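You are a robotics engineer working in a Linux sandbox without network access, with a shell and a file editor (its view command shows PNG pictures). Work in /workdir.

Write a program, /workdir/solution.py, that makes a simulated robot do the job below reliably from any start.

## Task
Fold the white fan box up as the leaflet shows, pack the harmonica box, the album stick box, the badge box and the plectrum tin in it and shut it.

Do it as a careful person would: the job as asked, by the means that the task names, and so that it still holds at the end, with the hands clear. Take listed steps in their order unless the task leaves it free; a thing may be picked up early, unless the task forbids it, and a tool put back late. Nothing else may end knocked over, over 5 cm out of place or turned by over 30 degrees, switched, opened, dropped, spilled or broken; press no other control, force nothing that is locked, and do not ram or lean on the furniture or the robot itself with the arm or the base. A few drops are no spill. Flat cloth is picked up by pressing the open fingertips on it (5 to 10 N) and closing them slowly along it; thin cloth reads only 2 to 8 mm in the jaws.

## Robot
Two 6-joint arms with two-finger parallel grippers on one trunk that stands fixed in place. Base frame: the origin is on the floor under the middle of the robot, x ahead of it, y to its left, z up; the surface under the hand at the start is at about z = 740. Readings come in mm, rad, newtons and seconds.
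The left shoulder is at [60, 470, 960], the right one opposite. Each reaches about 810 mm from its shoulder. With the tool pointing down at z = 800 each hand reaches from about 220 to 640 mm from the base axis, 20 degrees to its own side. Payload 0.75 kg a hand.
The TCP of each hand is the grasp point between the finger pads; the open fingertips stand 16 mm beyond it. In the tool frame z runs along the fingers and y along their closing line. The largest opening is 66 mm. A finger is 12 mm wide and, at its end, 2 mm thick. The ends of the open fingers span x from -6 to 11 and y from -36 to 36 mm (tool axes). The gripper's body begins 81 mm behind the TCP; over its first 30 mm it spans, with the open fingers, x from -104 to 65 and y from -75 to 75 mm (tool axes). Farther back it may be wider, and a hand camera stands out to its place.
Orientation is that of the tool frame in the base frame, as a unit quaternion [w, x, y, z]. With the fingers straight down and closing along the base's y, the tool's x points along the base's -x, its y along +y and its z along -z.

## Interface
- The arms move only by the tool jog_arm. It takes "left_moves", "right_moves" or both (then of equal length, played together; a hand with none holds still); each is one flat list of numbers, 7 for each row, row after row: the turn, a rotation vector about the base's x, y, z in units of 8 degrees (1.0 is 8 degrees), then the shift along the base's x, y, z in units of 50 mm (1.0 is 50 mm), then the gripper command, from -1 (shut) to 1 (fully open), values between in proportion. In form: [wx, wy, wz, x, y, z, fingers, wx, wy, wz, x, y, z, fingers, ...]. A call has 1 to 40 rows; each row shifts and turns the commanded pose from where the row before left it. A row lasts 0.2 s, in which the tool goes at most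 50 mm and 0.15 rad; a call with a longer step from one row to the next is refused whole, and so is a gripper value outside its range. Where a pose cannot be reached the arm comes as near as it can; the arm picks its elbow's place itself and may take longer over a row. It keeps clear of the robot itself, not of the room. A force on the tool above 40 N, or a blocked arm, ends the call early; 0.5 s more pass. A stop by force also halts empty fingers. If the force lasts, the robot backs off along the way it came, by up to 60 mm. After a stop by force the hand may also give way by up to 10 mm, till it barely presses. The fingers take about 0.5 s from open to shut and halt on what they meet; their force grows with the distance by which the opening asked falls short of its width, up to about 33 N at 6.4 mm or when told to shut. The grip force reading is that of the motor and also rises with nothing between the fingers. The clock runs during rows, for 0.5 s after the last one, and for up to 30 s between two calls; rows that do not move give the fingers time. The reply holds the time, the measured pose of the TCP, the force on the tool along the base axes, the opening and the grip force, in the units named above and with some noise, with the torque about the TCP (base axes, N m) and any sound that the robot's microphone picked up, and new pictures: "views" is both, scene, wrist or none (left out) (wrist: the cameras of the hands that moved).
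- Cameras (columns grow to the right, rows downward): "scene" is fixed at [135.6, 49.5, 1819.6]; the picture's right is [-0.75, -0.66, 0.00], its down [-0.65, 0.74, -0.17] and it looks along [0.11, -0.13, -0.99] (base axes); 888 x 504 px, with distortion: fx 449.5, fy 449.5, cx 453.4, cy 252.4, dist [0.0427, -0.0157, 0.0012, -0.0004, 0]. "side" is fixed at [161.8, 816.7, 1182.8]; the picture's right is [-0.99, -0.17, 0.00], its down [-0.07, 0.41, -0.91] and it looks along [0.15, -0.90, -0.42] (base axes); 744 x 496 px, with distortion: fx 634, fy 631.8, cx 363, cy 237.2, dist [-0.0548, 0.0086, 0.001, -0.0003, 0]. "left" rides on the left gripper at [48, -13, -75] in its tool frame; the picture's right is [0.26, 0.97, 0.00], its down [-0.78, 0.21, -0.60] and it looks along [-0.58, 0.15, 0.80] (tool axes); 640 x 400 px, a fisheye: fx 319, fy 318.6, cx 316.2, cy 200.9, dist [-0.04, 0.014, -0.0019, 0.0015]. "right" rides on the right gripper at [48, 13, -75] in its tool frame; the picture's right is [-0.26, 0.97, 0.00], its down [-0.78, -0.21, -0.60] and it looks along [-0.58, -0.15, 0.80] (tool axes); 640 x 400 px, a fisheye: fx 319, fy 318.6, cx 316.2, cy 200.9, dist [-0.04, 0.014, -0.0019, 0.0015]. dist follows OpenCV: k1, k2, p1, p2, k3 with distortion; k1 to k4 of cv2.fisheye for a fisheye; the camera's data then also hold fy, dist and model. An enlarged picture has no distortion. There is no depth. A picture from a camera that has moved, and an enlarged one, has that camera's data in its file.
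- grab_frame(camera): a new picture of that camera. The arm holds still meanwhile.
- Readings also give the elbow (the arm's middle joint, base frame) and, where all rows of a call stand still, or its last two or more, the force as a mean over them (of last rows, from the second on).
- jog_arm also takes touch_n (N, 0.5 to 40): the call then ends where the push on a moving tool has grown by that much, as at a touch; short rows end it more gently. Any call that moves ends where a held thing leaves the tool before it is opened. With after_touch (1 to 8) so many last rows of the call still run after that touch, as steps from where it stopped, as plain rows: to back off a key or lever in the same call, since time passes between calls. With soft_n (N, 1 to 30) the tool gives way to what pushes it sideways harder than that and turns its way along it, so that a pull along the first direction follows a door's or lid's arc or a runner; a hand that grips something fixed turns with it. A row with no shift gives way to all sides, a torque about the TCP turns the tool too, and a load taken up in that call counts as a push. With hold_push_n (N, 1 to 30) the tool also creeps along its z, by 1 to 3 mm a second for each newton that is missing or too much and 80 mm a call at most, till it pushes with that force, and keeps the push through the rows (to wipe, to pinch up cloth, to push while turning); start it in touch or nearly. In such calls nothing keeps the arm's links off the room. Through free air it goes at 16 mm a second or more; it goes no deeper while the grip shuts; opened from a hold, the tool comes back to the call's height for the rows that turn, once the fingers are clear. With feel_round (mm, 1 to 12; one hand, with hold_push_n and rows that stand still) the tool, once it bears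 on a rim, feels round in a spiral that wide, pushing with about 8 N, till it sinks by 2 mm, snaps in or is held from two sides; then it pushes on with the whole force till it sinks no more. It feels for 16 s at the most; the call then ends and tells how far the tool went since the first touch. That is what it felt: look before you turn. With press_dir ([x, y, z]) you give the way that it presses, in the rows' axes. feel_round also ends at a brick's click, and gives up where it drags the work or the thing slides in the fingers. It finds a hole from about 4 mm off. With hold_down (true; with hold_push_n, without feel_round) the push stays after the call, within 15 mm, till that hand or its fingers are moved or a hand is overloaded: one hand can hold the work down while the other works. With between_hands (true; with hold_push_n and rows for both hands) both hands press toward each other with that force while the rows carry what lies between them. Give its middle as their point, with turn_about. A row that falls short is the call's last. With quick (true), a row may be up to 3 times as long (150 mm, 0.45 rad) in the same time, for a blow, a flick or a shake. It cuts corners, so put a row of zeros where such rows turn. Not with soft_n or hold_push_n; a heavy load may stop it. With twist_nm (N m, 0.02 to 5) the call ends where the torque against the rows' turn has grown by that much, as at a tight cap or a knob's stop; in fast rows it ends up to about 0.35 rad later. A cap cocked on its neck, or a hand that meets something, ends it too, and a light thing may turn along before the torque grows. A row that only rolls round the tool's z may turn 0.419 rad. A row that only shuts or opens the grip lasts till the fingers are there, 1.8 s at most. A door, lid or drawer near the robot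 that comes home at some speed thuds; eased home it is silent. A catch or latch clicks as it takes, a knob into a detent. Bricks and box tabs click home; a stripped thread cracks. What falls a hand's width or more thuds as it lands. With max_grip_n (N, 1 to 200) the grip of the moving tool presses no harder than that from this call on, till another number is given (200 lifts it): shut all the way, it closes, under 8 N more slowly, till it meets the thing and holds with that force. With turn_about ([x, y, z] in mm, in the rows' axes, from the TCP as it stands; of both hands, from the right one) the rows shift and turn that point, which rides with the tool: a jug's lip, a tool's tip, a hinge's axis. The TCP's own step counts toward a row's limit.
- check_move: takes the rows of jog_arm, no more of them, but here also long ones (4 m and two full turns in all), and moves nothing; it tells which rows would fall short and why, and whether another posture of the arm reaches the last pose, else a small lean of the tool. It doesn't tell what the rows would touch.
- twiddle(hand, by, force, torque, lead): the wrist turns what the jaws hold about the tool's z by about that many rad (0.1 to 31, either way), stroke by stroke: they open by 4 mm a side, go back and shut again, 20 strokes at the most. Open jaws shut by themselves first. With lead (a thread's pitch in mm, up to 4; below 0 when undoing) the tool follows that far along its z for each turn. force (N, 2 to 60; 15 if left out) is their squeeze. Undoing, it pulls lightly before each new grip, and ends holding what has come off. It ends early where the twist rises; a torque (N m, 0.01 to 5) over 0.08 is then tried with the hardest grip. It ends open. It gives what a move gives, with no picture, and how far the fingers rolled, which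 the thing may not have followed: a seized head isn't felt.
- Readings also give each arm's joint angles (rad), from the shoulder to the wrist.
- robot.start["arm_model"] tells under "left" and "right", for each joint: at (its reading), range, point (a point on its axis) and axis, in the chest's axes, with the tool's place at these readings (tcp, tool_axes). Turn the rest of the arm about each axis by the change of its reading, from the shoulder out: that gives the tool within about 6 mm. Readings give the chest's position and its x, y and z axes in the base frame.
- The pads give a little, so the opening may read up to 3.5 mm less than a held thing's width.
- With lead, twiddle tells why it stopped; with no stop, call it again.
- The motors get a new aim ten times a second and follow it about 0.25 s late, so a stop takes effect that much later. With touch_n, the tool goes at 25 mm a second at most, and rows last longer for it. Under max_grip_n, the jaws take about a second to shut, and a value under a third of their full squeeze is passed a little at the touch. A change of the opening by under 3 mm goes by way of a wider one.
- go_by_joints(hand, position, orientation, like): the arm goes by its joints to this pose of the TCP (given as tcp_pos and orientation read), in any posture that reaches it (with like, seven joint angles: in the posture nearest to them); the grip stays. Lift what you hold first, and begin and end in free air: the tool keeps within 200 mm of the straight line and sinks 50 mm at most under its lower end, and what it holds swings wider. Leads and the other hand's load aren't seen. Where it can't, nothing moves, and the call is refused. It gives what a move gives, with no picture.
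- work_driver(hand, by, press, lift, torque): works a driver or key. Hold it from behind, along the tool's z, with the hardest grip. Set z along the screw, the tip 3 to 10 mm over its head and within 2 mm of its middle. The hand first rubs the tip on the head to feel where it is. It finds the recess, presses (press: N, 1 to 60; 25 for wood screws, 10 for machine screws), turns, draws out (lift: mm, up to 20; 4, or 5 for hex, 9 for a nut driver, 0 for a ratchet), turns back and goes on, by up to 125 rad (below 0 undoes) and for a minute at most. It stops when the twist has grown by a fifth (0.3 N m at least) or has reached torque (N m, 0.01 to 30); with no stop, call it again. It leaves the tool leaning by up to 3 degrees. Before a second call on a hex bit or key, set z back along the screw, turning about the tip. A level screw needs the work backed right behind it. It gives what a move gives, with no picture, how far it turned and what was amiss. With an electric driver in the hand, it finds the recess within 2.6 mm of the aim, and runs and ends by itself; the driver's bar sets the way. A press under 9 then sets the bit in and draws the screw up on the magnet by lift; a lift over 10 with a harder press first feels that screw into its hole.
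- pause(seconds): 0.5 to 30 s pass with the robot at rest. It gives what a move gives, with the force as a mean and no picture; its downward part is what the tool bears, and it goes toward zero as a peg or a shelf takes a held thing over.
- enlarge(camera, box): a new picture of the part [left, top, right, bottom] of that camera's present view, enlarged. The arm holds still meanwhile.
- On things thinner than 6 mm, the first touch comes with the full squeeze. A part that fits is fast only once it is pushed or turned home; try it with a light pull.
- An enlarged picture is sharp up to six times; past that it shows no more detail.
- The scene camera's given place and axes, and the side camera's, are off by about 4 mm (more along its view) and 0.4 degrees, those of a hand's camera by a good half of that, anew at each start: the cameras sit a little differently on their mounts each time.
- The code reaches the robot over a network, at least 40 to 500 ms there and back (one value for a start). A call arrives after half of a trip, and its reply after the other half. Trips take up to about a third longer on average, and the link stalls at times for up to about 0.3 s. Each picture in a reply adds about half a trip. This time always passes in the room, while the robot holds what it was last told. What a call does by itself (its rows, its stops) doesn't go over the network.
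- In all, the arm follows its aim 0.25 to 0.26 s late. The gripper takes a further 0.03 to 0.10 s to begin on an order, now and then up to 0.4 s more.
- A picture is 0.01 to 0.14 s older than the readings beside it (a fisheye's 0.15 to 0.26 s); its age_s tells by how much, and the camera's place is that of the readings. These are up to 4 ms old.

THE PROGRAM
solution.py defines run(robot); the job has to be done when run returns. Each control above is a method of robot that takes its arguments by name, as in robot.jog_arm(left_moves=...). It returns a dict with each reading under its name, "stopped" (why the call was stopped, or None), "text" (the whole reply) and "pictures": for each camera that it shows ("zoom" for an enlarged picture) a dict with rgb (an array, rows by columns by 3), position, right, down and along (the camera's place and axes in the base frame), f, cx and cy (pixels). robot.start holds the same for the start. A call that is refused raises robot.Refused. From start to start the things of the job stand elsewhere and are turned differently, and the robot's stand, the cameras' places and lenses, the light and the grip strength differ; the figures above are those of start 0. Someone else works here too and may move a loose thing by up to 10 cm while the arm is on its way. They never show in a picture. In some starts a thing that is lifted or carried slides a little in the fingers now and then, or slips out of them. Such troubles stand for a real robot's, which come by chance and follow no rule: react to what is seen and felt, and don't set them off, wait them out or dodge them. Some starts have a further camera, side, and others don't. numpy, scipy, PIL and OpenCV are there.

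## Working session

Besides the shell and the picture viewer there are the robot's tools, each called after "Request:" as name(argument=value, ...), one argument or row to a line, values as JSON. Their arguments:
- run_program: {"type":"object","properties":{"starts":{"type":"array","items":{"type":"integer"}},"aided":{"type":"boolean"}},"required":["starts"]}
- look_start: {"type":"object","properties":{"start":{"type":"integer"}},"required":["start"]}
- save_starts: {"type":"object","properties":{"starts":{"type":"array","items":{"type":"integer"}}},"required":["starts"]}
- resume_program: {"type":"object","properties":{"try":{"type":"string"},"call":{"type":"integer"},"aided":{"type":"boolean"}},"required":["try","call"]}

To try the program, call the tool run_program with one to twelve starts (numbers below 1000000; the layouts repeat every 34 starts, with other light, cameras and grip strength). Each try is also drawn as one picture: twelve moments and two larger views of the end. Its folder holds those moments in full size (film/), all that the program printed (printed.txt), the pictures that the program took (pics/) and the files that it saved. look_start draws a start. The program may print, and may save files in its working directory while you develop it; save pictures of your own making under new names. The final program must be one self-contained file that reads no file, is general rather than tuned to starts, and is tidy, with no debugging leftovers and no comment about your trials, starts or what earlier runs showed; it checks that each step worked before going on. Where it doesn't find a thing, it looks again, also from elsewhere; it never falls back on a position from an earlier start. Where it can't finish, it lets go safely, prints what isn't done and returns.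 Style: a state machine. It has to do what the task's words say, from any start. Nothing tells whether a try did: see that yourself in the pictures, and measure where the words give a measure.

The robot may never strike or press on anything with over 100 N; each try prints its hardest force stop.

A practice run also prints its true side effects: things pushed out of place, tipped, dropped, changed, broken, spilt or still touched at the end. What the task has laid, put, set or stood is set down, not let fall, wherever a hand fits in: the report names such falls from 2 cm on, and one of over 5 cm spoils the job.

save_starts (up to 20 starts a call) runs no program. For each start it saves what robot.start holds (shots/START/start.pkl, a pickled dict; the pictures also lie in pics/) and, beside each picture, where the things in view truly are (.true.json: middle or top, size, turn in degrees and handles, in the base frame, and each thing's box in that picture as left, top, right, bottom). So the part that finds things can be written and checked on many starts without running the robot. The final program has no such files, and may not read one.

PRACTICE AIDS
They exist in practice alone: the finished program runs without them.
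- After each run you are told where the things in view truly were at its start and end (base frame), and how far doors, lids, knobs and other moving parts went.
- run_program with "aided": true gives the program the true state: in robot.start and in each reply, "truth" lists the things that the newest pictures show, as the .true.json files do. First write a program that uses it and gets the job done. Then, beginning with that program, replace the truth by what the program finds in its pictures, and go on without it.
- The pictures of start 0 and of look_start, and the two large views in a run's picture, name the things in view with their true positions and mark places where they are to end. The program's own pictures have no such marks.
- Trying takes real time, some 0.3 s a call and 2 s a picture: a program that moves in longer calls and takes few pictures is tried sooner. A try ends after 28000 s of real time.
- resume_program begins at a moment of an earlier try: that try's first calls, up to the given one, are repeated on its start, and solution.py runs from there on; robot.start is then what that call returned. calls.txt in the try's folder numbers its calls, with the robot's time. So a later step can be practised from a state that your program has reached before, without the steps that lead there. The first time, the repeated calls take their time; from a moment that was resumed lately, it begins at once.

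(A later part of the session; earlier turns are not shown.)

```bash
cd /workdir && wc -l src/*.py && cat src/a.py
```

```text
  347 src/a.py
  419 src/b.py
  375 src/c.py
   35 src/collect.py
  499 src/d.py
  118 src/dev.py
 1793 total
"""Fold the white fan box, pack the four things into it and shut it.

Lengths are in mm, forces in N, angles in degrees unless a name says otherwise.
The box frame has its origin under the middle of the box's floor, X pointing
away from the robot, Y toward the lid and Z up.
"""
from collections import Counter
from dataclasses import dataclass, field, replace
from itertools import product

import cv2
import numpy as np
from scipy.optimize import least_squares
from scipy.spatial.transform import Rotation

X, Y, Z = np.eye(3)
ZERO = np.zeros(3)
HANDS = ("left", "right")
OTHER = {"left": "right", "right": "left"}
OPEN = 66.0                     # widest opening of the jaws
TIP = 16.0                      # fingertips beyond the TCP
JOINTS = [0, 1, 3, 4, 5, 6]     # the joints that move, among the seven that are read


class Fault(Exception):
    """A step did not have the effect that it should have."""


# ---------------------------------------------------------------- geometry

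def vec(*values):
    return np.array(values, float)


def norm(v):
    return float(np.linalg.norm(v))


def unit(v):
    return np.asarray(v, float) / norm(v)


def cos_sin(angle):
    return np.cos(np.radians(angle)), np.sin(np.radians(angle))


def rot(rotvec):
    angle = norm(rotvec)
    if angle < 1e-12:
        return np.eye(3)
    x, y, z = np.asarray(rotvec) / angle
    k = np.array([[0, -z, y], [z, 0, -x], [-y, x, 0]])
    return np.eye(3) + np.sin(angle) * k + (1 - np.cos(angle)) * k @ k


def turn(axis, angle):
    return rot(axis * np.radians(angle))


def rotvec(matrix):
    return Rotation.from_matrix(matrix).as_rotvec()


def tool(azimuth, tilt):
    """Tool axes with the fingers down, tilted toward an azimuth and closing across it."""
    return turn(Z, azimuth) @ turn(Y, -tilt) @ np.diag([-1.0, 1.0, -1.0])


@dataclass
class Pose:
    p: np.ndarray
    R: np.ndarray

    def __matmul__(self, other):
        return Pose(self.p + self.R @ other.p, self.R @ other.R)

    def __call__(self, points):
        return np.asarray(points, float) @ self.R.T + self.p

    def inverse(self):
        return Pose(-self.R.T @ self.p, self.R.T)

    def nudged(self, change):
        """Shifted (mm) and turned (degrees) in its own axes."""
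        return self @ Pose(change[:3], rot(np.radians(change[3:6])))


# ---------------------------------------------------------------- the arms

class Chain:
    """Kinematics of one arm, up to the point between its fingertips."""

    def __init__(self, model, chest):
        self.at = np.array(model["at"])[JOINTS]
        self.limits = np.array(model["range"])[JOINTS]
        self.axes = np.array([chest.R @ unit(model["axis"][i]) for i in JOINTS])
        self.points = chest(np.array(model["point"])[JOINTS])
        axes = Rotation.from_matrix(chest.R @ np.array(model["tool_axes"]).T).as_matrix()
        self.home = Pose(chest(model["tcp"]) + TIP * axes[:, 2], axes)

    def links(self, q):
        """Fingertip pose, and every joint's axis and place."""
        R, t = np.eye(3), np.zeros(3)
        axes, points = np.empty((6, 3)), np.empty((6, 3))
        for i in range(6):
            axes[i], points[i] = R @ self.axes[i], R @ self.points[i] + t
            r = rot(self.axes[i] * (q[i] - self.at[i]))
            t, R = t + R @ (self.points[i] - r @ self.points[i]), R @ r
        return Pose(t, R) @ self.home, axes, points

    def forward(self, q):
        return self.links(q)[0]

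    def inverse(self, pose):
        """Elbow-up joint angles for a pose, and how far they fall short of it."""
        shoulder, elbow, wrist = self.points[[1, 2, 4]]
        upper, fore = norm(elbow - shoulder), norm(wrist - elbow)

        def spread(w):
            r = min(norm(w), upper + fore - 0.1)
            rise = np.arccos(np.clip((upper**2 + r**2 - fore**2) / (2 * upper * r), -1, 1))
            bend = np.arccos(np.clip((r**2 - upper**2 - fore**2) / (2 * upper * fore), -1, 1))
            return vec(np.arctan2(w[1], w[0]) * self.axes[0, 2], np.arccos(w[2] / norm(w)) - rise, bend)

        change = pose.R @ self.home.R.T
        w = pose.p + change @ (wrist - self.home.p) - shoulder
        zero = self.at[:3] - spread(wrist - shoulder)
        q = np.zeros(6)
        for _ in range(60):
            q[:3] = zero + spread(w)
            if q[1] < self.limits[1, 1] - 0.01:
                break
            w[:2] *= 0.997
        arm = np.eye(3)
        for i in range(3):
            arm = arm @ rot(self.axes[i] * (q[i] - self.at[i]))
        basis = np.array([self.axes[3], self.axes[4], np.cross(self.axes[3], self.axes[4])]).T
        m = basis.T @ arm.T @ change @ rot(self.axes[4] * self.at[4]) @ basis
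        q[3:] = (np.arctan2(m[1, 0], -m[2, 0]) + self.at[3], np.arccos(np.clip(m[0, 0], -1, 1)),
                 np.arctan2(m[0, 1], m[0, 2]) + self.at[5])
        q[3:] = (q[3:] + np.pi) % (2 * np.pi) - np.pi
        q = np.clip(q, self.limits[:, 0], self.limits[:, 1])
        got = self.forward(q)
        return q, norm(got.p - pose.p) + 200 * norm(rotvec(got.R @ pose.R.T))


@dataclass
class Aim:
    """A waypoint of the fingertips. What is left out stays as it was."""
    p: np.ndarray = None
    R: np.ndarray = None
    opening: float = None
    force: np.ndarray = None    # to be exerted there
    speed: float = None         # mm a row
    firm: np.ndarray = None     # keeps the joints' friction loaded along this direction
    swing: bool = False         # go by the joints rather than in a straight line


class Arm:
    """One soft arm: its calibration, and the commands that bring it where it should be."""
    STIFFNESS = vec(90, 320, 220, 80, 100, 15)                      # N m / rad
    PLAY = vec(5, 5.2, 8.5, 2.5, 2.8, 7.5) / 1000                   # rad lost to friction
    PLAY_BY_LOAD = vec(0, 0.85, 0, 0, 0, 0) / 1000
    SAG = vec(-0.7, 3.5, 7, 1, 0.7, -2) / 1000
    SAG_BY_LOAD = vec(0, 2, 0, 6, 9, 0) / 1000
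    TURN = 0.115                                                    # rad a row

    def __init__(self, chain):
        self.chain = chain
        self.offset = np.zeros(6)       # true less read joint angles, rad
        self.mount = np.zeros(6)        # the hand camera's place less its nominal one
        self.trim = np.zeros(6)
        self.lead = np.zeros(6)
        self.read = self.q = self.loaded = self.command = chain.at
        self.aim = Aim(chain.home.p, chain.home.R, OPEN, ZERO)
        self.force, self.opening = ZERO, OPEN

    def take(self, reply, hand):
        w, x, y, z = reply[hand + "_orientation"]
        R = Rotation.from_quat([x, y, z, w]).as_matrix()
        self.reported = Pose(np.array(reply[hand + "_tcp_pos"]) + TIP * R[:, 2], R)
        q, short = self.chain.inverse(self.reported)
        self.read = q if short < 1.5 else np.array(reply[hand + "_joint angles"])[JOINTS]
        self.force = np.array(reply[hand + "_wrist_force"])
        self.opening = reply[hand + "_gripper_width"]

    @property
    def pose(self):
        return self.chain.forward(self.read + self.offset)

    def cost(self, pose):
        """How awkward a pose is for the arm; 10 or more when it is out of reach."""
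        q, short = self.chain.inverse(pose)
        stretch = norm(self.chain.links(q)[2][4] - self.chain.points[1])
        return (10 * short + abs(q[3]) + 0.5 * abs(q[5]) + 4 * max(0, 0.6 - q[4]) + 4 * max(0, q[4] - 1.9)
                + max(0, stretch - 570) / 5)

    @property
    def error(self):
        return self.pose.p - self.aim.p

    def drive(self, q, aim):
        """Set the joint command that gives q and the aim's force, despite sag and friction."""
        tip, axes, points = self.chain.links(q)
        jacobian = np.cross(axes, tip.p - points)
        masses = [(0.8, (points[1] + points[2]) / 2, 1), (0.9, (points[2] + points[4]) / 2, 3),
                  (0.9, 0.6 * points[4] + 0.4 * tip.p - 8 * tip.R[:, 0], 5)]
        weight = sum(-0.0098 * kg * (np.cross(axes, at - points)[:, 2]) * (np.arange(6) <= last)
                     for kg, at, last in masses)
        loaded = q + jacobian @ aim.force / 1000 / self.STIFFNESS
        if aim.firm is None:
            self.lead = np.clip(self.lead + (loaded - self.loaded) / 0.001, -1, 1)
        else:
            self.lead = np.clip(np.sign(jacobian @ aim.firm) + (q - self.q) / 0.002, -1, 1)
        self.q, self.loaded, self.aim = q, loaded, aim
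        self.command = (loaded - self.offset - self.trim - self.SAG - self.SAG_BY_LOAD * weight
                        + self.lead * (self.PLAY + self.PLAY_BY_LOAD * abs(weight)))

    def plan(self, way):
        """One (joint angles, aim) for each row along the waypoints."""
        rows, q, last = [], self.q, self.aim
        for aim in way:
            aim = replace(aim, **{k: getattr(last, k) for k in ("p", "R", "opening", "force")
                                  if getattr(aim, k) is None})
            speed, twist = aim.speed or 33, rotvec(aim.R @ last.R.T)
            if aim.swing:
                end = self.chain.inverse(aim)[0]
                poses = [self.chain.forward(q + (end - q) * t) for t in np.linspace(0, 1, 9)]
                count = max(abs(end - q).max() / 0.2, *(
                    8 * max(norm(a.p - b.p) / speed, norm(rotvec(a.R @ b.R.T)) / self.TURN)
                    for a, b in zip(poses, poses[1:])))
            else:
                count = max(norm(aim.p - last.p) / speed, norm(twist) / self.TURN)
            count = int(np.ceil(max(count, norm(aim.force - last.force) / 8, 1) - 1e-6))
            for t in np.arange(1, count + 1) / count:
                if aim.swing:
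                    joints = q + (end - q) * t
                    pose = self.chain.forward(joints)
                else:
                    pose = Pose(last.p + (aim.p - last.p) * t, rot(twist * t) @ last.R)
                    joints = self.chain.inverse(pose)[0]
                rows.append((joints, Aim(pose.p, pose.R, last.opening + (aim.opening - last.opening) * t,
                                         last.force + (aim.force - last.force) * t, firm=aim.firm)))
            q, last = rows[-1]
        return rows

    def row(self, q, aim):
        before = self.chain.forward(self.command)
        self.drive(q, aim)
        after = self.chain.forward(self.command)
        shift = after.p - before.p - TIP * (after.R - before.R)[:, 2]
        return [*(rotvec(after.R @ before.R.T) / np.radians(8)), *(shift / 50),
                np.clip(2 * aim.opening / OPEN - 1, -1, 1)]

    def give_way(self):
        """Take the place where the arm stands for its aim, as the robot does after a stop."""
        self.lead = np.zeros(6)
        self.q = self.loaded = self.read + self.offset
        self.drive(self.q, Aim(self.pose.p, self.pose.R, self.aim.opening, ZERO))


class Rig:
    """The robot: both arms, the cameras and the microphone."""

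    def __init__(self, robot):
        self.robot = robot
        chest = Pose(np.array(robot.start["chest position"], float),
                     Rotation.from_matrix(np.array(robot.start["chest axes"]).T).as_matrix())
        self.arms = {h: Arm(Chain(robot.start["arm_model"][h], chest)) for h in HANDS}
        self.scene = robot.start["pictures"]["scene"]
        self.scene_fix = Pose(ZERO, np.eye(3))
        self.white = {"scene": white_of(self.scene)}
        self.clicks = 0
        self.take(robot.start)
        for arm in self.arms.values():
            arm.give_way()

    def take(self, reply):
        for hand, arm in self.arms.items():
            if hand + "_tcp_pos" in reply:
                arm.take(reply, hand)
        self.clicks += sum(line.count("click") for line in reply["text"].splitlines() if "heard" in line)
        return reply

    def call(self, name, **arguments):
        try:
            return self.take(getattr(self.robot, name)(**arguments))
        except self.robot.Refused as refusal:
            raise Fault(f"{name} was refused: {refusal}") from None

    def anchor(self, hand, pose):
        """Go to a pose in free air by an absolute command, from which the rows then count."""
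        arm = self.arms[hand]
        arm.trim = np.zeros(6)
        arm.drive(arm.chain.inverse(pose)[0], Aim(pose.p, pose.R, arm.aim.opening, ZERO))
        sent = arm.chain.forward(arm.command)
        x, y, z, w = Rotation.from_matrix(sent.R).as_quat().tolist()
        self.call("go_by_joints", hand=hand, position=(sent.p - TIP * sent.R[:, 2]).tolist(),
                  orientation=[w, x, y, z], like=np.insert(arm.command, 2, 0).tolist())

    def move(self, rest=0, settle=False, **ways):
        """Lead one or both hands along waypoints; with settle, learn from where they end in free air."""
        plans = {h: self.arms[h].plan(way) for h, way in ways.items()}
        count = max(map(len, plans.values())) + rest
        for first in range(0, count, 40):
            arguments = {}
            for hand, plan in plans.items():
                rows = np.array([self.arms[hand].row(*plan[min(i, len(plan) - 1)])
                                 for i in range(first, min(first + 40, count))])
                arguments[hand + "_moves"] = rows.ravel().tolist()
                if max(map(norm, rows[:, :3])) > 1.07 or max(map(norm, rows[:, 3:6])) > 0.995:
                    arguments["quick"] = True
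            reply = self.call("jog_arm", **arguments)
            if reply["stopped"] or "out of reach" in reply["text"]:
                for arm in self.arms.values():
                    arm.give_way()
                raise Fault(reply["stopped"] or "a hand fell short of its aim")
        if settle:
            for hand in plans:
                arm = self.arms[hand]
                if norm(arm.chain.forward(arm.q).p - arm.pose.p) > 15:
                    raise Fault(f"the {hand} hand is not where it was sent")
                arm.trim = arm.trim + 0.7 * (arm.read + arm.offset - arm.q)

    def go(self, hand, *way, **options):
        self.move(**{hand: way}, **options)

    def hand_view(self, hand):
        picture = self.call("grab_frame", camera=hand)["pictures"][hand]
        arm = self.arms[hand]
        seat = arm.reported.inverse() @ camera_pose(picture)
        white = self.white.setdefault(hand, white_of(picture))
        return View(picture, arm.pose @ seat.nudged(arm.mount), white, hand, arm.read, seat)

    def scene_view(self, around=None):
        """The whole scene picture, or the part of it around some points, enlarged."""
        if around is None:
            picture = self.call("grab_frame", camera="scene")["pictures"]["scene"]
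        else:
            whole = View(self.scene, self.scene_fix @ camera_pose(self.scene), None)
            uv = whole.project(around)
            box = np.clip([uv.min(0), uv.max(0)], 0, whole.size).astype(int)
            if (box[1] - box[0]).min() < 16:
                return self.scene_view()
            picture = self.call("enlarge", camera="scene", box=box.ravel().tolist())["pictures"]["zoom"]
        return View(picture, self.scene_fix @ camera_pose(picture), self.white["scene"])
```

```bash
cd /workdir && cat src/b.py
```

```text
# ---------------------------------------------------------------- pictures

def camera_pose(picture):
    axes = np.array([picture["right"], picture["down"], picture["along"]]).T
    return Pose(np.array(picture["position"], float), Rotation.from_matrix(axes).as_matrix())


def white_of(picture):
    """The colour that a camera gives to white things, from a picture with white card in it."""
    rgb = cv2.GaussianBlur(picture["rgb"], (0, 0), 1.5).reshape(-1, 3).astype(float)
    rgb = rgb[(rgb.max(1) < 248) & (rgb[:, 0] < 1.3 * rgb[:, 2]) & (rgb[:, 2] < 1.3 * rgb[:, 0])]
    white = np.median(rgb[rgb.min(1) >= np.percentile(rgb.min(1), 93)], 0)
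    return white / white.mean()


def ramp(value, low, high):
    return np.clip((value - low) / (high - low), 0, 1)


def sample(image, uv):
    uv = np.asarray(uv, np.float32)
    flat = uv.reshape(len(uv), -1, 2)
    return cv2.remap(image, flat[..., 0], flat[..., 1], cv2.INTER_LINEAR).reshape(uv.shape[:-1])


class View:
    """A picture, the pose of its camera and, for a hand camera, the arm's posture."""

    def __init__(self, picture, pose, white, hand=None, joints=None, seat=None):
        self.picture, self.pose, self.white = picture, pose, white
        self.hand, self.joints, self.seat = hand, joints, seat
        self.size = picture["rgb"].shape[1::-1]
        self.cache = {}

    def project(self, points, pose=None):
        x, y, z = np.moveaxis((pose or self.pose).inverse()(points), -1, 0)
        camera, d = self.picture, self.picture.get("dist")
        if camera.get("model") == "fisheye":
            r = np.maximum(np.hypot(x, y), 1e-9)
            a = np.arctan2(r, z)
            k = a * (1 + a**2 * (d[0] + a**2 * (d[1] + a**2 * (d[2] + a**2 * d[3])))) / r
            x, y = x * k, y * k
        else:
            x, y = x / np.maximum(z, 1), y / np.maximum(z, 1)
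            if d is not None:
                r = np.minimum(x * x + y * y, 2)
                k = 1 + r * (d[0] + r * (d[1] + r * d[4]))
                x, y = (x * k + 2 * d[2] * x * y + d[3] * (r + 2 * x * x),
                        y * k + 2 * d[3] * x * y + d[2] * (r + 2 * y * y))
        return np.stack([x * camera["f"] + camera["cx"], y * camera.get("fy", camera["f"]) + camera["cy"]], -1)

    def maps(self, colour):
        """How much each pixel has this colour, how much it is background, and the level that steps between them."""
        if colour not in self.cache:
            rgb = cv2.GaussianBlur(self.picture["rgb"].astype(np.float32), (0, 0), 0.7) / self.white
            r, g, b = np.moveaxis(np.log(rgb + 8), -1, 0)
            lit = ramp(rgb.max(2), 55, 85)
            if colour == "white":
                inside = ramp(r - b, 0.22, 0.12) * ramp(rgb.min(2), 85, 115)
                outside = ramp(r - b, 0.16, 0.26) * ramp(rgb[..., 0], 35, 55)
                level = rgb[..., 2] / 120
            else:
                inside = {"blue": lambda: ramp(b - r, 0.1, 0.5) * ramp(b - g, 0, 0.2),
                          "green": lambda: ramp(g - r, 0.05, 0.35) * ramp(g - b, 0.03, 0.15),
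                          "yellow": lambda: ramp(g - b - (r - g), 0.35, 0.7) * ramp(r - g, -0.15, -0.05),
                          "red": lambda: ramp(r - g - 0.6 * (g - b), 0.15, 0.4)}[colour]()
                inside = inside * ramp(rgb.max(2), 22, 36)
                outside, level = (1 - inside) * lit, inside
            self.cache[colour] = [np.ascontiguousarray(m, np.float32) for m in (inside, outside, level)]
        return self.cache[colour]

    def ground(self, colour, corner, shape, step, height):
        """The colour's map as seen from straight above: +1 on it, -1 on background, 0 where hidden."""
        grid = np.stack([*np.indices(shape) * step + np.reshape(corner, (2, 1, 1)), np.full(shape, height)], -1)
        inside, outside, _ = self.maps(colour)
        return sample(inside - outside, self.project(grid))

    def normals(self, points, along, outward):
        uv = self.project(points)
        tangent = self.project(points + along) - uv
        normal = tangent[:, ::-1] * [1, -1] / np.maximum(np.linalg.norm(tangent, axis=1), 1e-6)[:, None]
        across = ((self.project(points + outward) - uv) * normal).sum(1)
        return uv, normal * np.sign(across)[:, None]

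    def steps(self, colour, uv, normal, offsets):
        """How clearly the colour ends at these pixel offsets across each edge."""
        inside, outside, level = self.maps(colour)
        at = uv[:, None] + offsets[..., None] * normal[:, None]
        n = normal[:, None]
        return (np.clip(sample(level, at - n) - sample(level, at + n), 0, None)
                * np.minimum(sample(inside, at - 2 * n), sample(inside, at - 3.5 * n))
                * np.maximum(sample(outside, at + 2 * n), sample(outside, at + 3.5 * n)))

    def match(self, colour, edges, reach):
        """Look for the model's edges within reach (mm) of where they should be."""
        uv, normal = self.normals(*edges)
        scale = self.picture["f"] / np.linalg.norm(edges[0] - self.pose.p, axis=1)
        count = int(np.clip(reach * np.median(scale), 4, 60))
        span = np.linspace(-1, 1, 2 * count + 1)
        offsets = np.maximum(reach * scale, 2.5)[:, None] * span
        steps = self.steps(colour, uv, normal, offsets)
        best = np.clip((steps * (1 - 0.6 * span**2)).argmax(1), 1, 2 * count - 1)
        rows = np.arange(len(uv))
        a, b, c = (steps[rows, best + k] for k in (-1, 0, 1))
        shift = offsets[rows, best] + (offsets[:, 1] - offsets[:, 0]) * np.clip(
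            (c - a) / np.maximum(2 * (2 * b - a - c), 1e-3), -1, 1)
        found = b > 0.12
        inside, outside, _ = self.maps(colour)
        seen = sample(inside + outside, uv[:, None] + np.array([-3, 3])[:, None] * normal[:, None]).min(1) > 0.5
        return Match(found, (uv + shift[:, None] * normal)[found], normal[found], scale[found], int((seen | found).sum()))


@dataclass
class Match:
    found: np.ndarray
    uv: np.ndarray
    normal: np.ndarray
    scale: np.ndarray       # pixels a mm
    seen: int               # edge points that nothing hides

    def misfit(self, uv):
        """Distances from the model's edge points, in units of their uncertainty."""
        return ((uv - self.uv) * self.normal).sum(1) / np.hypot(0.6, 0.4 * self.scale)


def fit(views, colour, model, spread, reaches, camera=lambda view, x: view.pose):
    """Parameters, expected within spread of zero, that lay a model's edges on those in the views.

    model(x, eye) gives the edges that show from eye and a function that places their points for
    other parameters. Returns the parameters, the matches and the share of visible edges that agree.
    """
    x = np.zeros(len(spread))
    for reach in reaches:
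        pairs = []
        for view in views:
            placed = View(view.picture, camera(view, x), view.white)
            placed.cache = view.cache
            edges, place = model(x, placed.pose.p)
            if len(edges[0]):
                pairs.append((view, placed.match(colour, edges, reach), place))

        def misfit(x):
            return np.concatenate([[]] + [match.misfit(view.project(place(x)[match.found], camera(view, x)))
                                          for view, match, place in pairs])

        def residuals(x, soft=max(1.0, reach / 4)):
            e = misfit(x) / soft
            return np.concatenate([soft * np.sign(e) * np.sqrt(np.log1p(e * e)) / 2, x / spread])

        x = least_squares(residuals, x, x_scale=spread, max_nfev=8, method="trf").x
    agree = int((abs(misfit(x)) < 2.5).sum())
    return x, agree, agree / max(1, sum(match.seen for _, match, _ in pairs))


# ---------------------------------------------------------------- the card

CARD = 3.0      # thickness


def mirrored(half):
    return half + [(-x, y) for x, y in half[::-1]]


class Panel:
    """A piece of the blank: its outline when flat, and the crease on which it turns upward."""

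    def __init__(self, parent, pivot, axis, outline):
        self.parent, self.pivot, self.axis = parent, vec(*pivot, CARD / 2), axis
        self.outline = np.array(outline, float)
        if cv2.contourArea(self.outline.astype(np.float32), True) < 0:
            self.outline = self.outline[::-1]
        ends = list(zip(self.outline, np.roll(self.outline, -1, 0)))
        self.inward = np.array([[*unit((a[1] - b[1], b[0] - a[0])), 0] for a, b in ends])
        points = [(a + (b - a) * (i + 0.5) / n, k) for k, (a, b) in enumerate(ends)
                  for n in [int(norm(b - a) / 5)] for i in range(n)]
        self.points = np.array([[*p, CARD / 2] for p, _ in points]).reshape(-1, 3)
        self.outward = -self.inward[[k for _, k in points]]

    def holds(self, points):
        """Which points of the flat blank lie on this panel, whose outline is all but convex."""
        return (((points[:, None, :2] - self.outline) * self.inward[:, :2]).sum(2) > -0.3).all(1)


def blank_panels():
    """The panels by name; +1 in a name is the side away from the robot, -1 the near side."""
    panels = {"floor": Panel(None, (0, 0), X, mirrored([(89, -71), (89, 72)])),
              "front": Panel("floor", (0, -71), -X, mirrored([(90, -122), (90, -71)])),
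              "top": Panel("front", (0, -122), -X, mirrored([(85.2, -129), (85.5, -122)])),
              "inner": Panel("top", (0, -129), -X, mirrored([(82.6, -178.2), (85.2, -129)])),
              "back": Panel("floor", (0, 72), X, mirrored([(88.7, 72), (88.7, 123)])),
              "lid": Panel("back", (0, 123), X, mirrored([(85, 123), (85, 256)])),
              "flap": Panel("lid", (0, 256), X, mirrored([(79, 256), (67.3, 297.7)]))}
    for s in (1, -1):
        def side(*outline):
            return [(s * x, y) for x, y in outline]
        panels["tab", s] = Panel("inner", (0, -178.2), -X, side((33.5, -181.3), (63.8, -181.3), (67, -178.2), (31, -178.2)))
        panels["side", s] = Panel("floor", (s * 89, 0), -s * Y, side((89, -68.2), (139.4, -68.2), (139.4, 68.6), (89, 68.6)))
        panels["front ear", s] = Panel(("side", s), (0, -68.2), -X, side(
            (92.2, -68.2), (92.2, -128), (127.4, -128), (137.4, -108.4), (137.4, -68.2)))
        panels["back ear", s] = Panel(("side", s), (0, 68.6), X, side(
            (92.3, 68.6), (92.3, 126), (127.5, 126), (137.6, 105.4), (137.4, 68.6)))
        panels["wing", s] = Panel("lid", (s * 84.5, 0), -s * Y, side(
            (85, 128.6), (92.2, 130.3), (101, 135.7), (109.7, 145.2), (117.7, 157.3), (127, 175.3), (127, 232), (85, 248)))
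    return panels


PANELS = blank_panels()


@dataclass
class Box:
    """Where the card is, and by how much each crease is folded."""
    pose: Pose
    angles: dict = field(default_factory=dict)

    def folded(self, angles):
        return Box(self.pose, {**self.angles, **angles})

    def frames(self):
        frames = {None: self.pose}
        for name, panel in PANELS.items():
            frames[name] = frames[panel.parent]
            if self.angles.get(name):
                R = turn(panel.axis, self.angles[name])
                frames[name] = frames[name] @ Pose(panel.pivot - R @ panel.pivot, R)
        del frames[None]
        return frames

    def corners(self):
        return np.vstack([frame(np.insert(PANELS[name].outline, 2, CARD, 1)) for name, frame in self.frames().items()])

    def edges(self, eye, names=None):
        """The borders of the white faces that show from eye, and a function that places them on another Box."""
        frames, parts = self.frames(), []
        for name in names or PANELS:
            panel, sight = PANELS[name], frames[name].inverse()(eye)
            if abs(sight[2]) > 0.08 * norm(sight[:2] - panel.outline.mean(0)):
                parts.append((name, panel.points + Z * np.sign(sight[2]) * CARD / 2, panel.outward))
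        if not parts:
            return (np.zeros((0, 3)),) * 3, None

        def place(box):
            frames = box.frames()
            return np.vstack([frames[name](points) for name, points, _ in parts])

        points = place(self)
        outward = np.vstack([out @ frames[name].R.T for name, _, out in parts])
        along = np.vstack([np.cross(Z, out) @ frames[name].R.T for name, _, out in parts])
        keep = np.ones(len(points), bool)
        for name, frame in frames.items():
            origin, target = frame.inverse()(eye), frame.inverse()(points + 1.5 * outward)
            way = target - origin
            t = (CARD / 2 + np.sign(origin[2]) * CARD / 2 - origin[2]) / np.where(abs(way[:, 2]) > 1e-6, way[:, 2], 1e-6)
            behind = (t - 1) * np.linalg.norm(way, axis=1)
            keep &= ~(PANELS[name].holds(origin + t[:, None] * way) & (t > 0) & (behind < 6))
        return (points[keep], along[keep], outward[keep]), lambda box: place(box)[keep]


def on_board(pose, x):
    """A pose shifted by x[0], x[1] and turned by x[2] about the upright."""
    return pose.nudged(vec(x[0], x[1], 0, 0, 0, x[2]))


def search_box(view, box, within, turns):
    """The box, shifted and turned to where its silhouette best covers the white in a view from above."""
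    step, best = 3.0, (-np.inf, None)
    for angle in turns:
        trial = Box(on_board(box.pose, (0, 0, angle)), box.angles)
        shadows = []
        for name, frame in trial.frames().items():
            way = frame(np.insert(PANELS[name].outline, 2, CARD, 1)) - view.pose.p
            shadows.append((view.pose.p + way * (box.pose.p[2] + CARD - view.pose.p[2]) / way[:, 2:])[:, :2])
        low, high = np.vstack(shadows).min(0) - 24, np.vstack(shadows).max(0) + 24
        mask = np.zeros(((high - low) / step).astype(int), np.uint8)
        for shadow in shadows:
            cv2.fillPoly(mask, [np.round((shadow - low)[:, ::-1] / step * 16).astype(np.int32)], 1, shift=4)
        template = 2.5 * (mask - cv2.dilate(mask, np.ones((11, 11), np.uint8)).astype(np.float32)) + mask
        count = int(within / step)
        ground = view.ground("white", low - count * step, np.add(mask.shape, 2 * count), step, box.pose.p[2] + CARD)
        _, score, _, (j, i) = cv2.minMaxLoc(cv2.matchTemplate(ground, template, cv2.TM_CCORR))
        if score > best[0]:
            best = score, Box(Pose(trial.pose.p + step * vec(i - count, j - count, 0), trial.pose.R), box.angles)
    return best[1]


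def fit_box(view, box, creases=(), panels=None, reaches=(12, 6, 3, 2)):
    """The box laid on its edges in a view, with the named creases free, and how well it agrees."""
    def changed(x):
        return Box(on_board(box.pose, x), {**box.angles, **{
            name: box.angles.get(name, 0) + change for name, change in zip(creases, x[3:])}})

    def model(x, eye):
        edges, place = changed(x).edges(eye, panels)
        return edges, lambda x: place(changed(x))

    x, count, share = fit([view], "white", model, vec(15, 15, 4, *[12] * len(creases)), reaches)
    return changed(x), count, share


def white_share(view, box, angles):
    """How much white shows where the box would reach beyond its silhouette if it had these angles."""
    def silhouette(box):
        mask = np.zeros(view.size[::-1], np.uint8)
        for name, frame in box.frames().items():
            cv2.fillPoly(mask, [view.project(frame(np.insert(PANELS[name].outline, 2, CARD, 1))).astype(np.int32)], 1)
        return mask

    margin = int(8 * view.picture["f"] / norm(box.pose.p - view.pose.p)) + 1
    beyond = silhouette(box.folded(angles)) > cv2.dilate(silhouette(box), np.ones((margin, margin), np.uint8))
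    white, background, _ = (m[beyond].sum() for m in view.maps("white"))
    return white / (white + background + 0.05 * beyond.sum() + 20)


def board_far_edge(view, blank):
    """The X, in the frame of the blank where it first lay, at which the brown board gives way to the table."""
    xs, ys = np.arange(130.0, 215), np.r_[-330:-220:4, 270:450:4]
    uv = view.project(blank.pose(np.stack([*np.meshgrid(xs, ys, indexing="ij"), np.zeros((len(xs), len(ys)))], -1)))
    red = sample(view.picture["rgb"][..., 0].astype(np.float32), uv)
    return xs[4:-4][np.median(red[8:] - red[:-8], axis=1).argmax()]


def calibrate(rig, blank, above, views):
    """Fit the arms' joint offsets, the cameras' mounts and the blank's place to views of the flat blank."""
    def changed(x):
        return Box(blank.pose.nudged(vec(*x[:3], 0, 0, x[3])))

    def unpack(x, hand):
        first = 10 + 12 * HANDS.index(hand)
        arm = rig.arms[hand]
        return arm.offset + np.radians(x[first:first + 6]), arm.mount + x[first + 6:first + 12]

    def camera(view, x):
        if view.hand is None:
            return view.pose.nudged(x[4:10])
        offset, mount = unpack(x, view.hand)
        return rig.arms[view.hand].chain.forward(view.joints + offset) @ view.seat.nudged(mount)

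    def model(x, eye):
        edges, place = changed(x).edges(eye)
        points = changed(x).pose.inverse()(edges[0])
        return edges, lambda x: changed(x).pose(points)

    spread = vec(15, 15, 0.5, 2, 4, 4, 6, 0.4, 0.4, 0.4, *[2, 2, 2, 2, 2, 2, 2, 2, 2.5, 0.25, 0.25, 0.25] * 2)
    x, _, share = fit([above, *views], "white", model, spread, (30, 20, 12, 7, 4, 2.5), camera)
    rig.scene_fix = camera(above, x) @ camera_pose(above.picture).inverse()
    for hand, arm in rig.arms.items():
        arm.offset, arm.mount = unpack(x, hand)
    return changed(x), share


# ---------------------------------------------------------------- the things to pack

@dataclass(eq=False)
class Thing:
    name: str
    colour: str
    size: tuple             # along its x, y and z; the jaws close along its y
    round: bool = False

    def edges(self, pose, eye):
        """Its coloured outline as seen from eye, and the same points in its own frame."""
        half, sight = vec(*self.size) / 2 - 0.2, pose.inverse()(eye)
        if self.round:
            outward = np.array([[*cos_sin(a), 0] for a in range(0, 360, 8)])
            points, along = outward * half + Z * half, np.cross(Z, outward)
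        else:
            rows = []
            for k, (i, j) in enumerate(((1, 2), (2, 0), (0, 1))):
                for a, b in ((1, 1), (1, -1), (-1, 1), (-1, -1)):
                    first, second = a * sight[i] > half[i], b * sight[j] > half[j]
                    if first != second:
                        u, v, w = a * np.eye(3)[i], b * np.eye(3)[j], np.eye(3)[k]
                        rows += [((u + v) * half + t * w, w, v if first else u)
                                 for t in np.arange(2 - half[k], half[k] - 1, 3)]
            points, along, outward = np.swapaxes(rows, 0, 1)
        return (pose(points), along @ pose.R.T, outward @ pose.R.T), points

    def footprint(self, pose):
        x, y = self.size[0] / 2, self.size[1] / 2
        rim = ([(x * c, y * n) for c, n in map(cos_sin, range(0, 360, 30))] if self.round
               else [(a * x, b * y) for a in (-1, -0.5, 0, 0.5, 1) for b in (-1, 1)])
        return pose(np.insert(np.array(rim, float), 2, 0, 1))


def search_thing(view, thing, around, within):
    """A thing's rough pose on the level of around, from the patch of its colour that is nearest its size."""
    step, (length, width, height) = 1.5, thing.size
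    corner = around[:2] - within
    ground = view.ground(thing.colour, corner, (2 * np.asarray(within) / step).astype(int), step, around[2] + height)
    mask = cv2.morphologyEx((ground > 0.2).astype(np.uint8), cv2.MORPH_CLOSE, np.ones((7, 7), np.uint8))
    cv2.drawContours(mask, cv2.findContours(mask, cv2.RETR_EXTERNAL, cv2.CHAIN_APPROX_SIMPLE)[0], -1, 1, -1)
    mask = cv2.morphologyEx(mask, cv2.MORPH_OPEN, np.ones((3, 3), np.uint8))
    best = 0.75, None
    for contour in cv2.findContours(mask, cv2.RETR_EXTERNAL, cv2.CHAIN_APPROX_SIMPLE)[0]:
        a, b, c, _ = cv2.boxPoints(cv2.minAreaRect(contour))[:, ::-1] * step + corner
        short, long = sorted((b - a, c - b), key=norm)
        error = abs(np.log(norm(long) / (length + 2))) + abs(np.log(norm(short) / (width + 3)))
        if error < best[0]:
            best = error, Pose(vec(*(a + c) / 2, around[2] + height / 2), rot(Z * np.arctan2(long[1], long[0])))
    return best[1]


def fit_thing(views, thing, pose, spread=(10, 10, 3, 10, 10, 10), reaches=(9, 5, 3, 2)):
    """A thing's pose laid on its outline in the views, and how well it agrees."""
    def model(x, eye):
        edges, points = thing.edges(pose.nudged(x), eye)
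        return edges, lambda x: pose.nudged(x)(points)

    x, count, share = fit(views, thing.colour, model, vec(*spread), reaches)
    return pose.nudged(x), count, share


HARMONICA = Thing("harmonica box", "blue", (104, 32, 22))
ALBUM = Thing("album stick box", "yellow", (70, 30, 18))
BADGES = Thing("badge box", "green", (44, 44, 18))
TIN = Thing("plectrum tin", "red", (49, 49, 18), round=True)
THINGS = (HARMONICA, ALBUM, BADGES, TIN)
```

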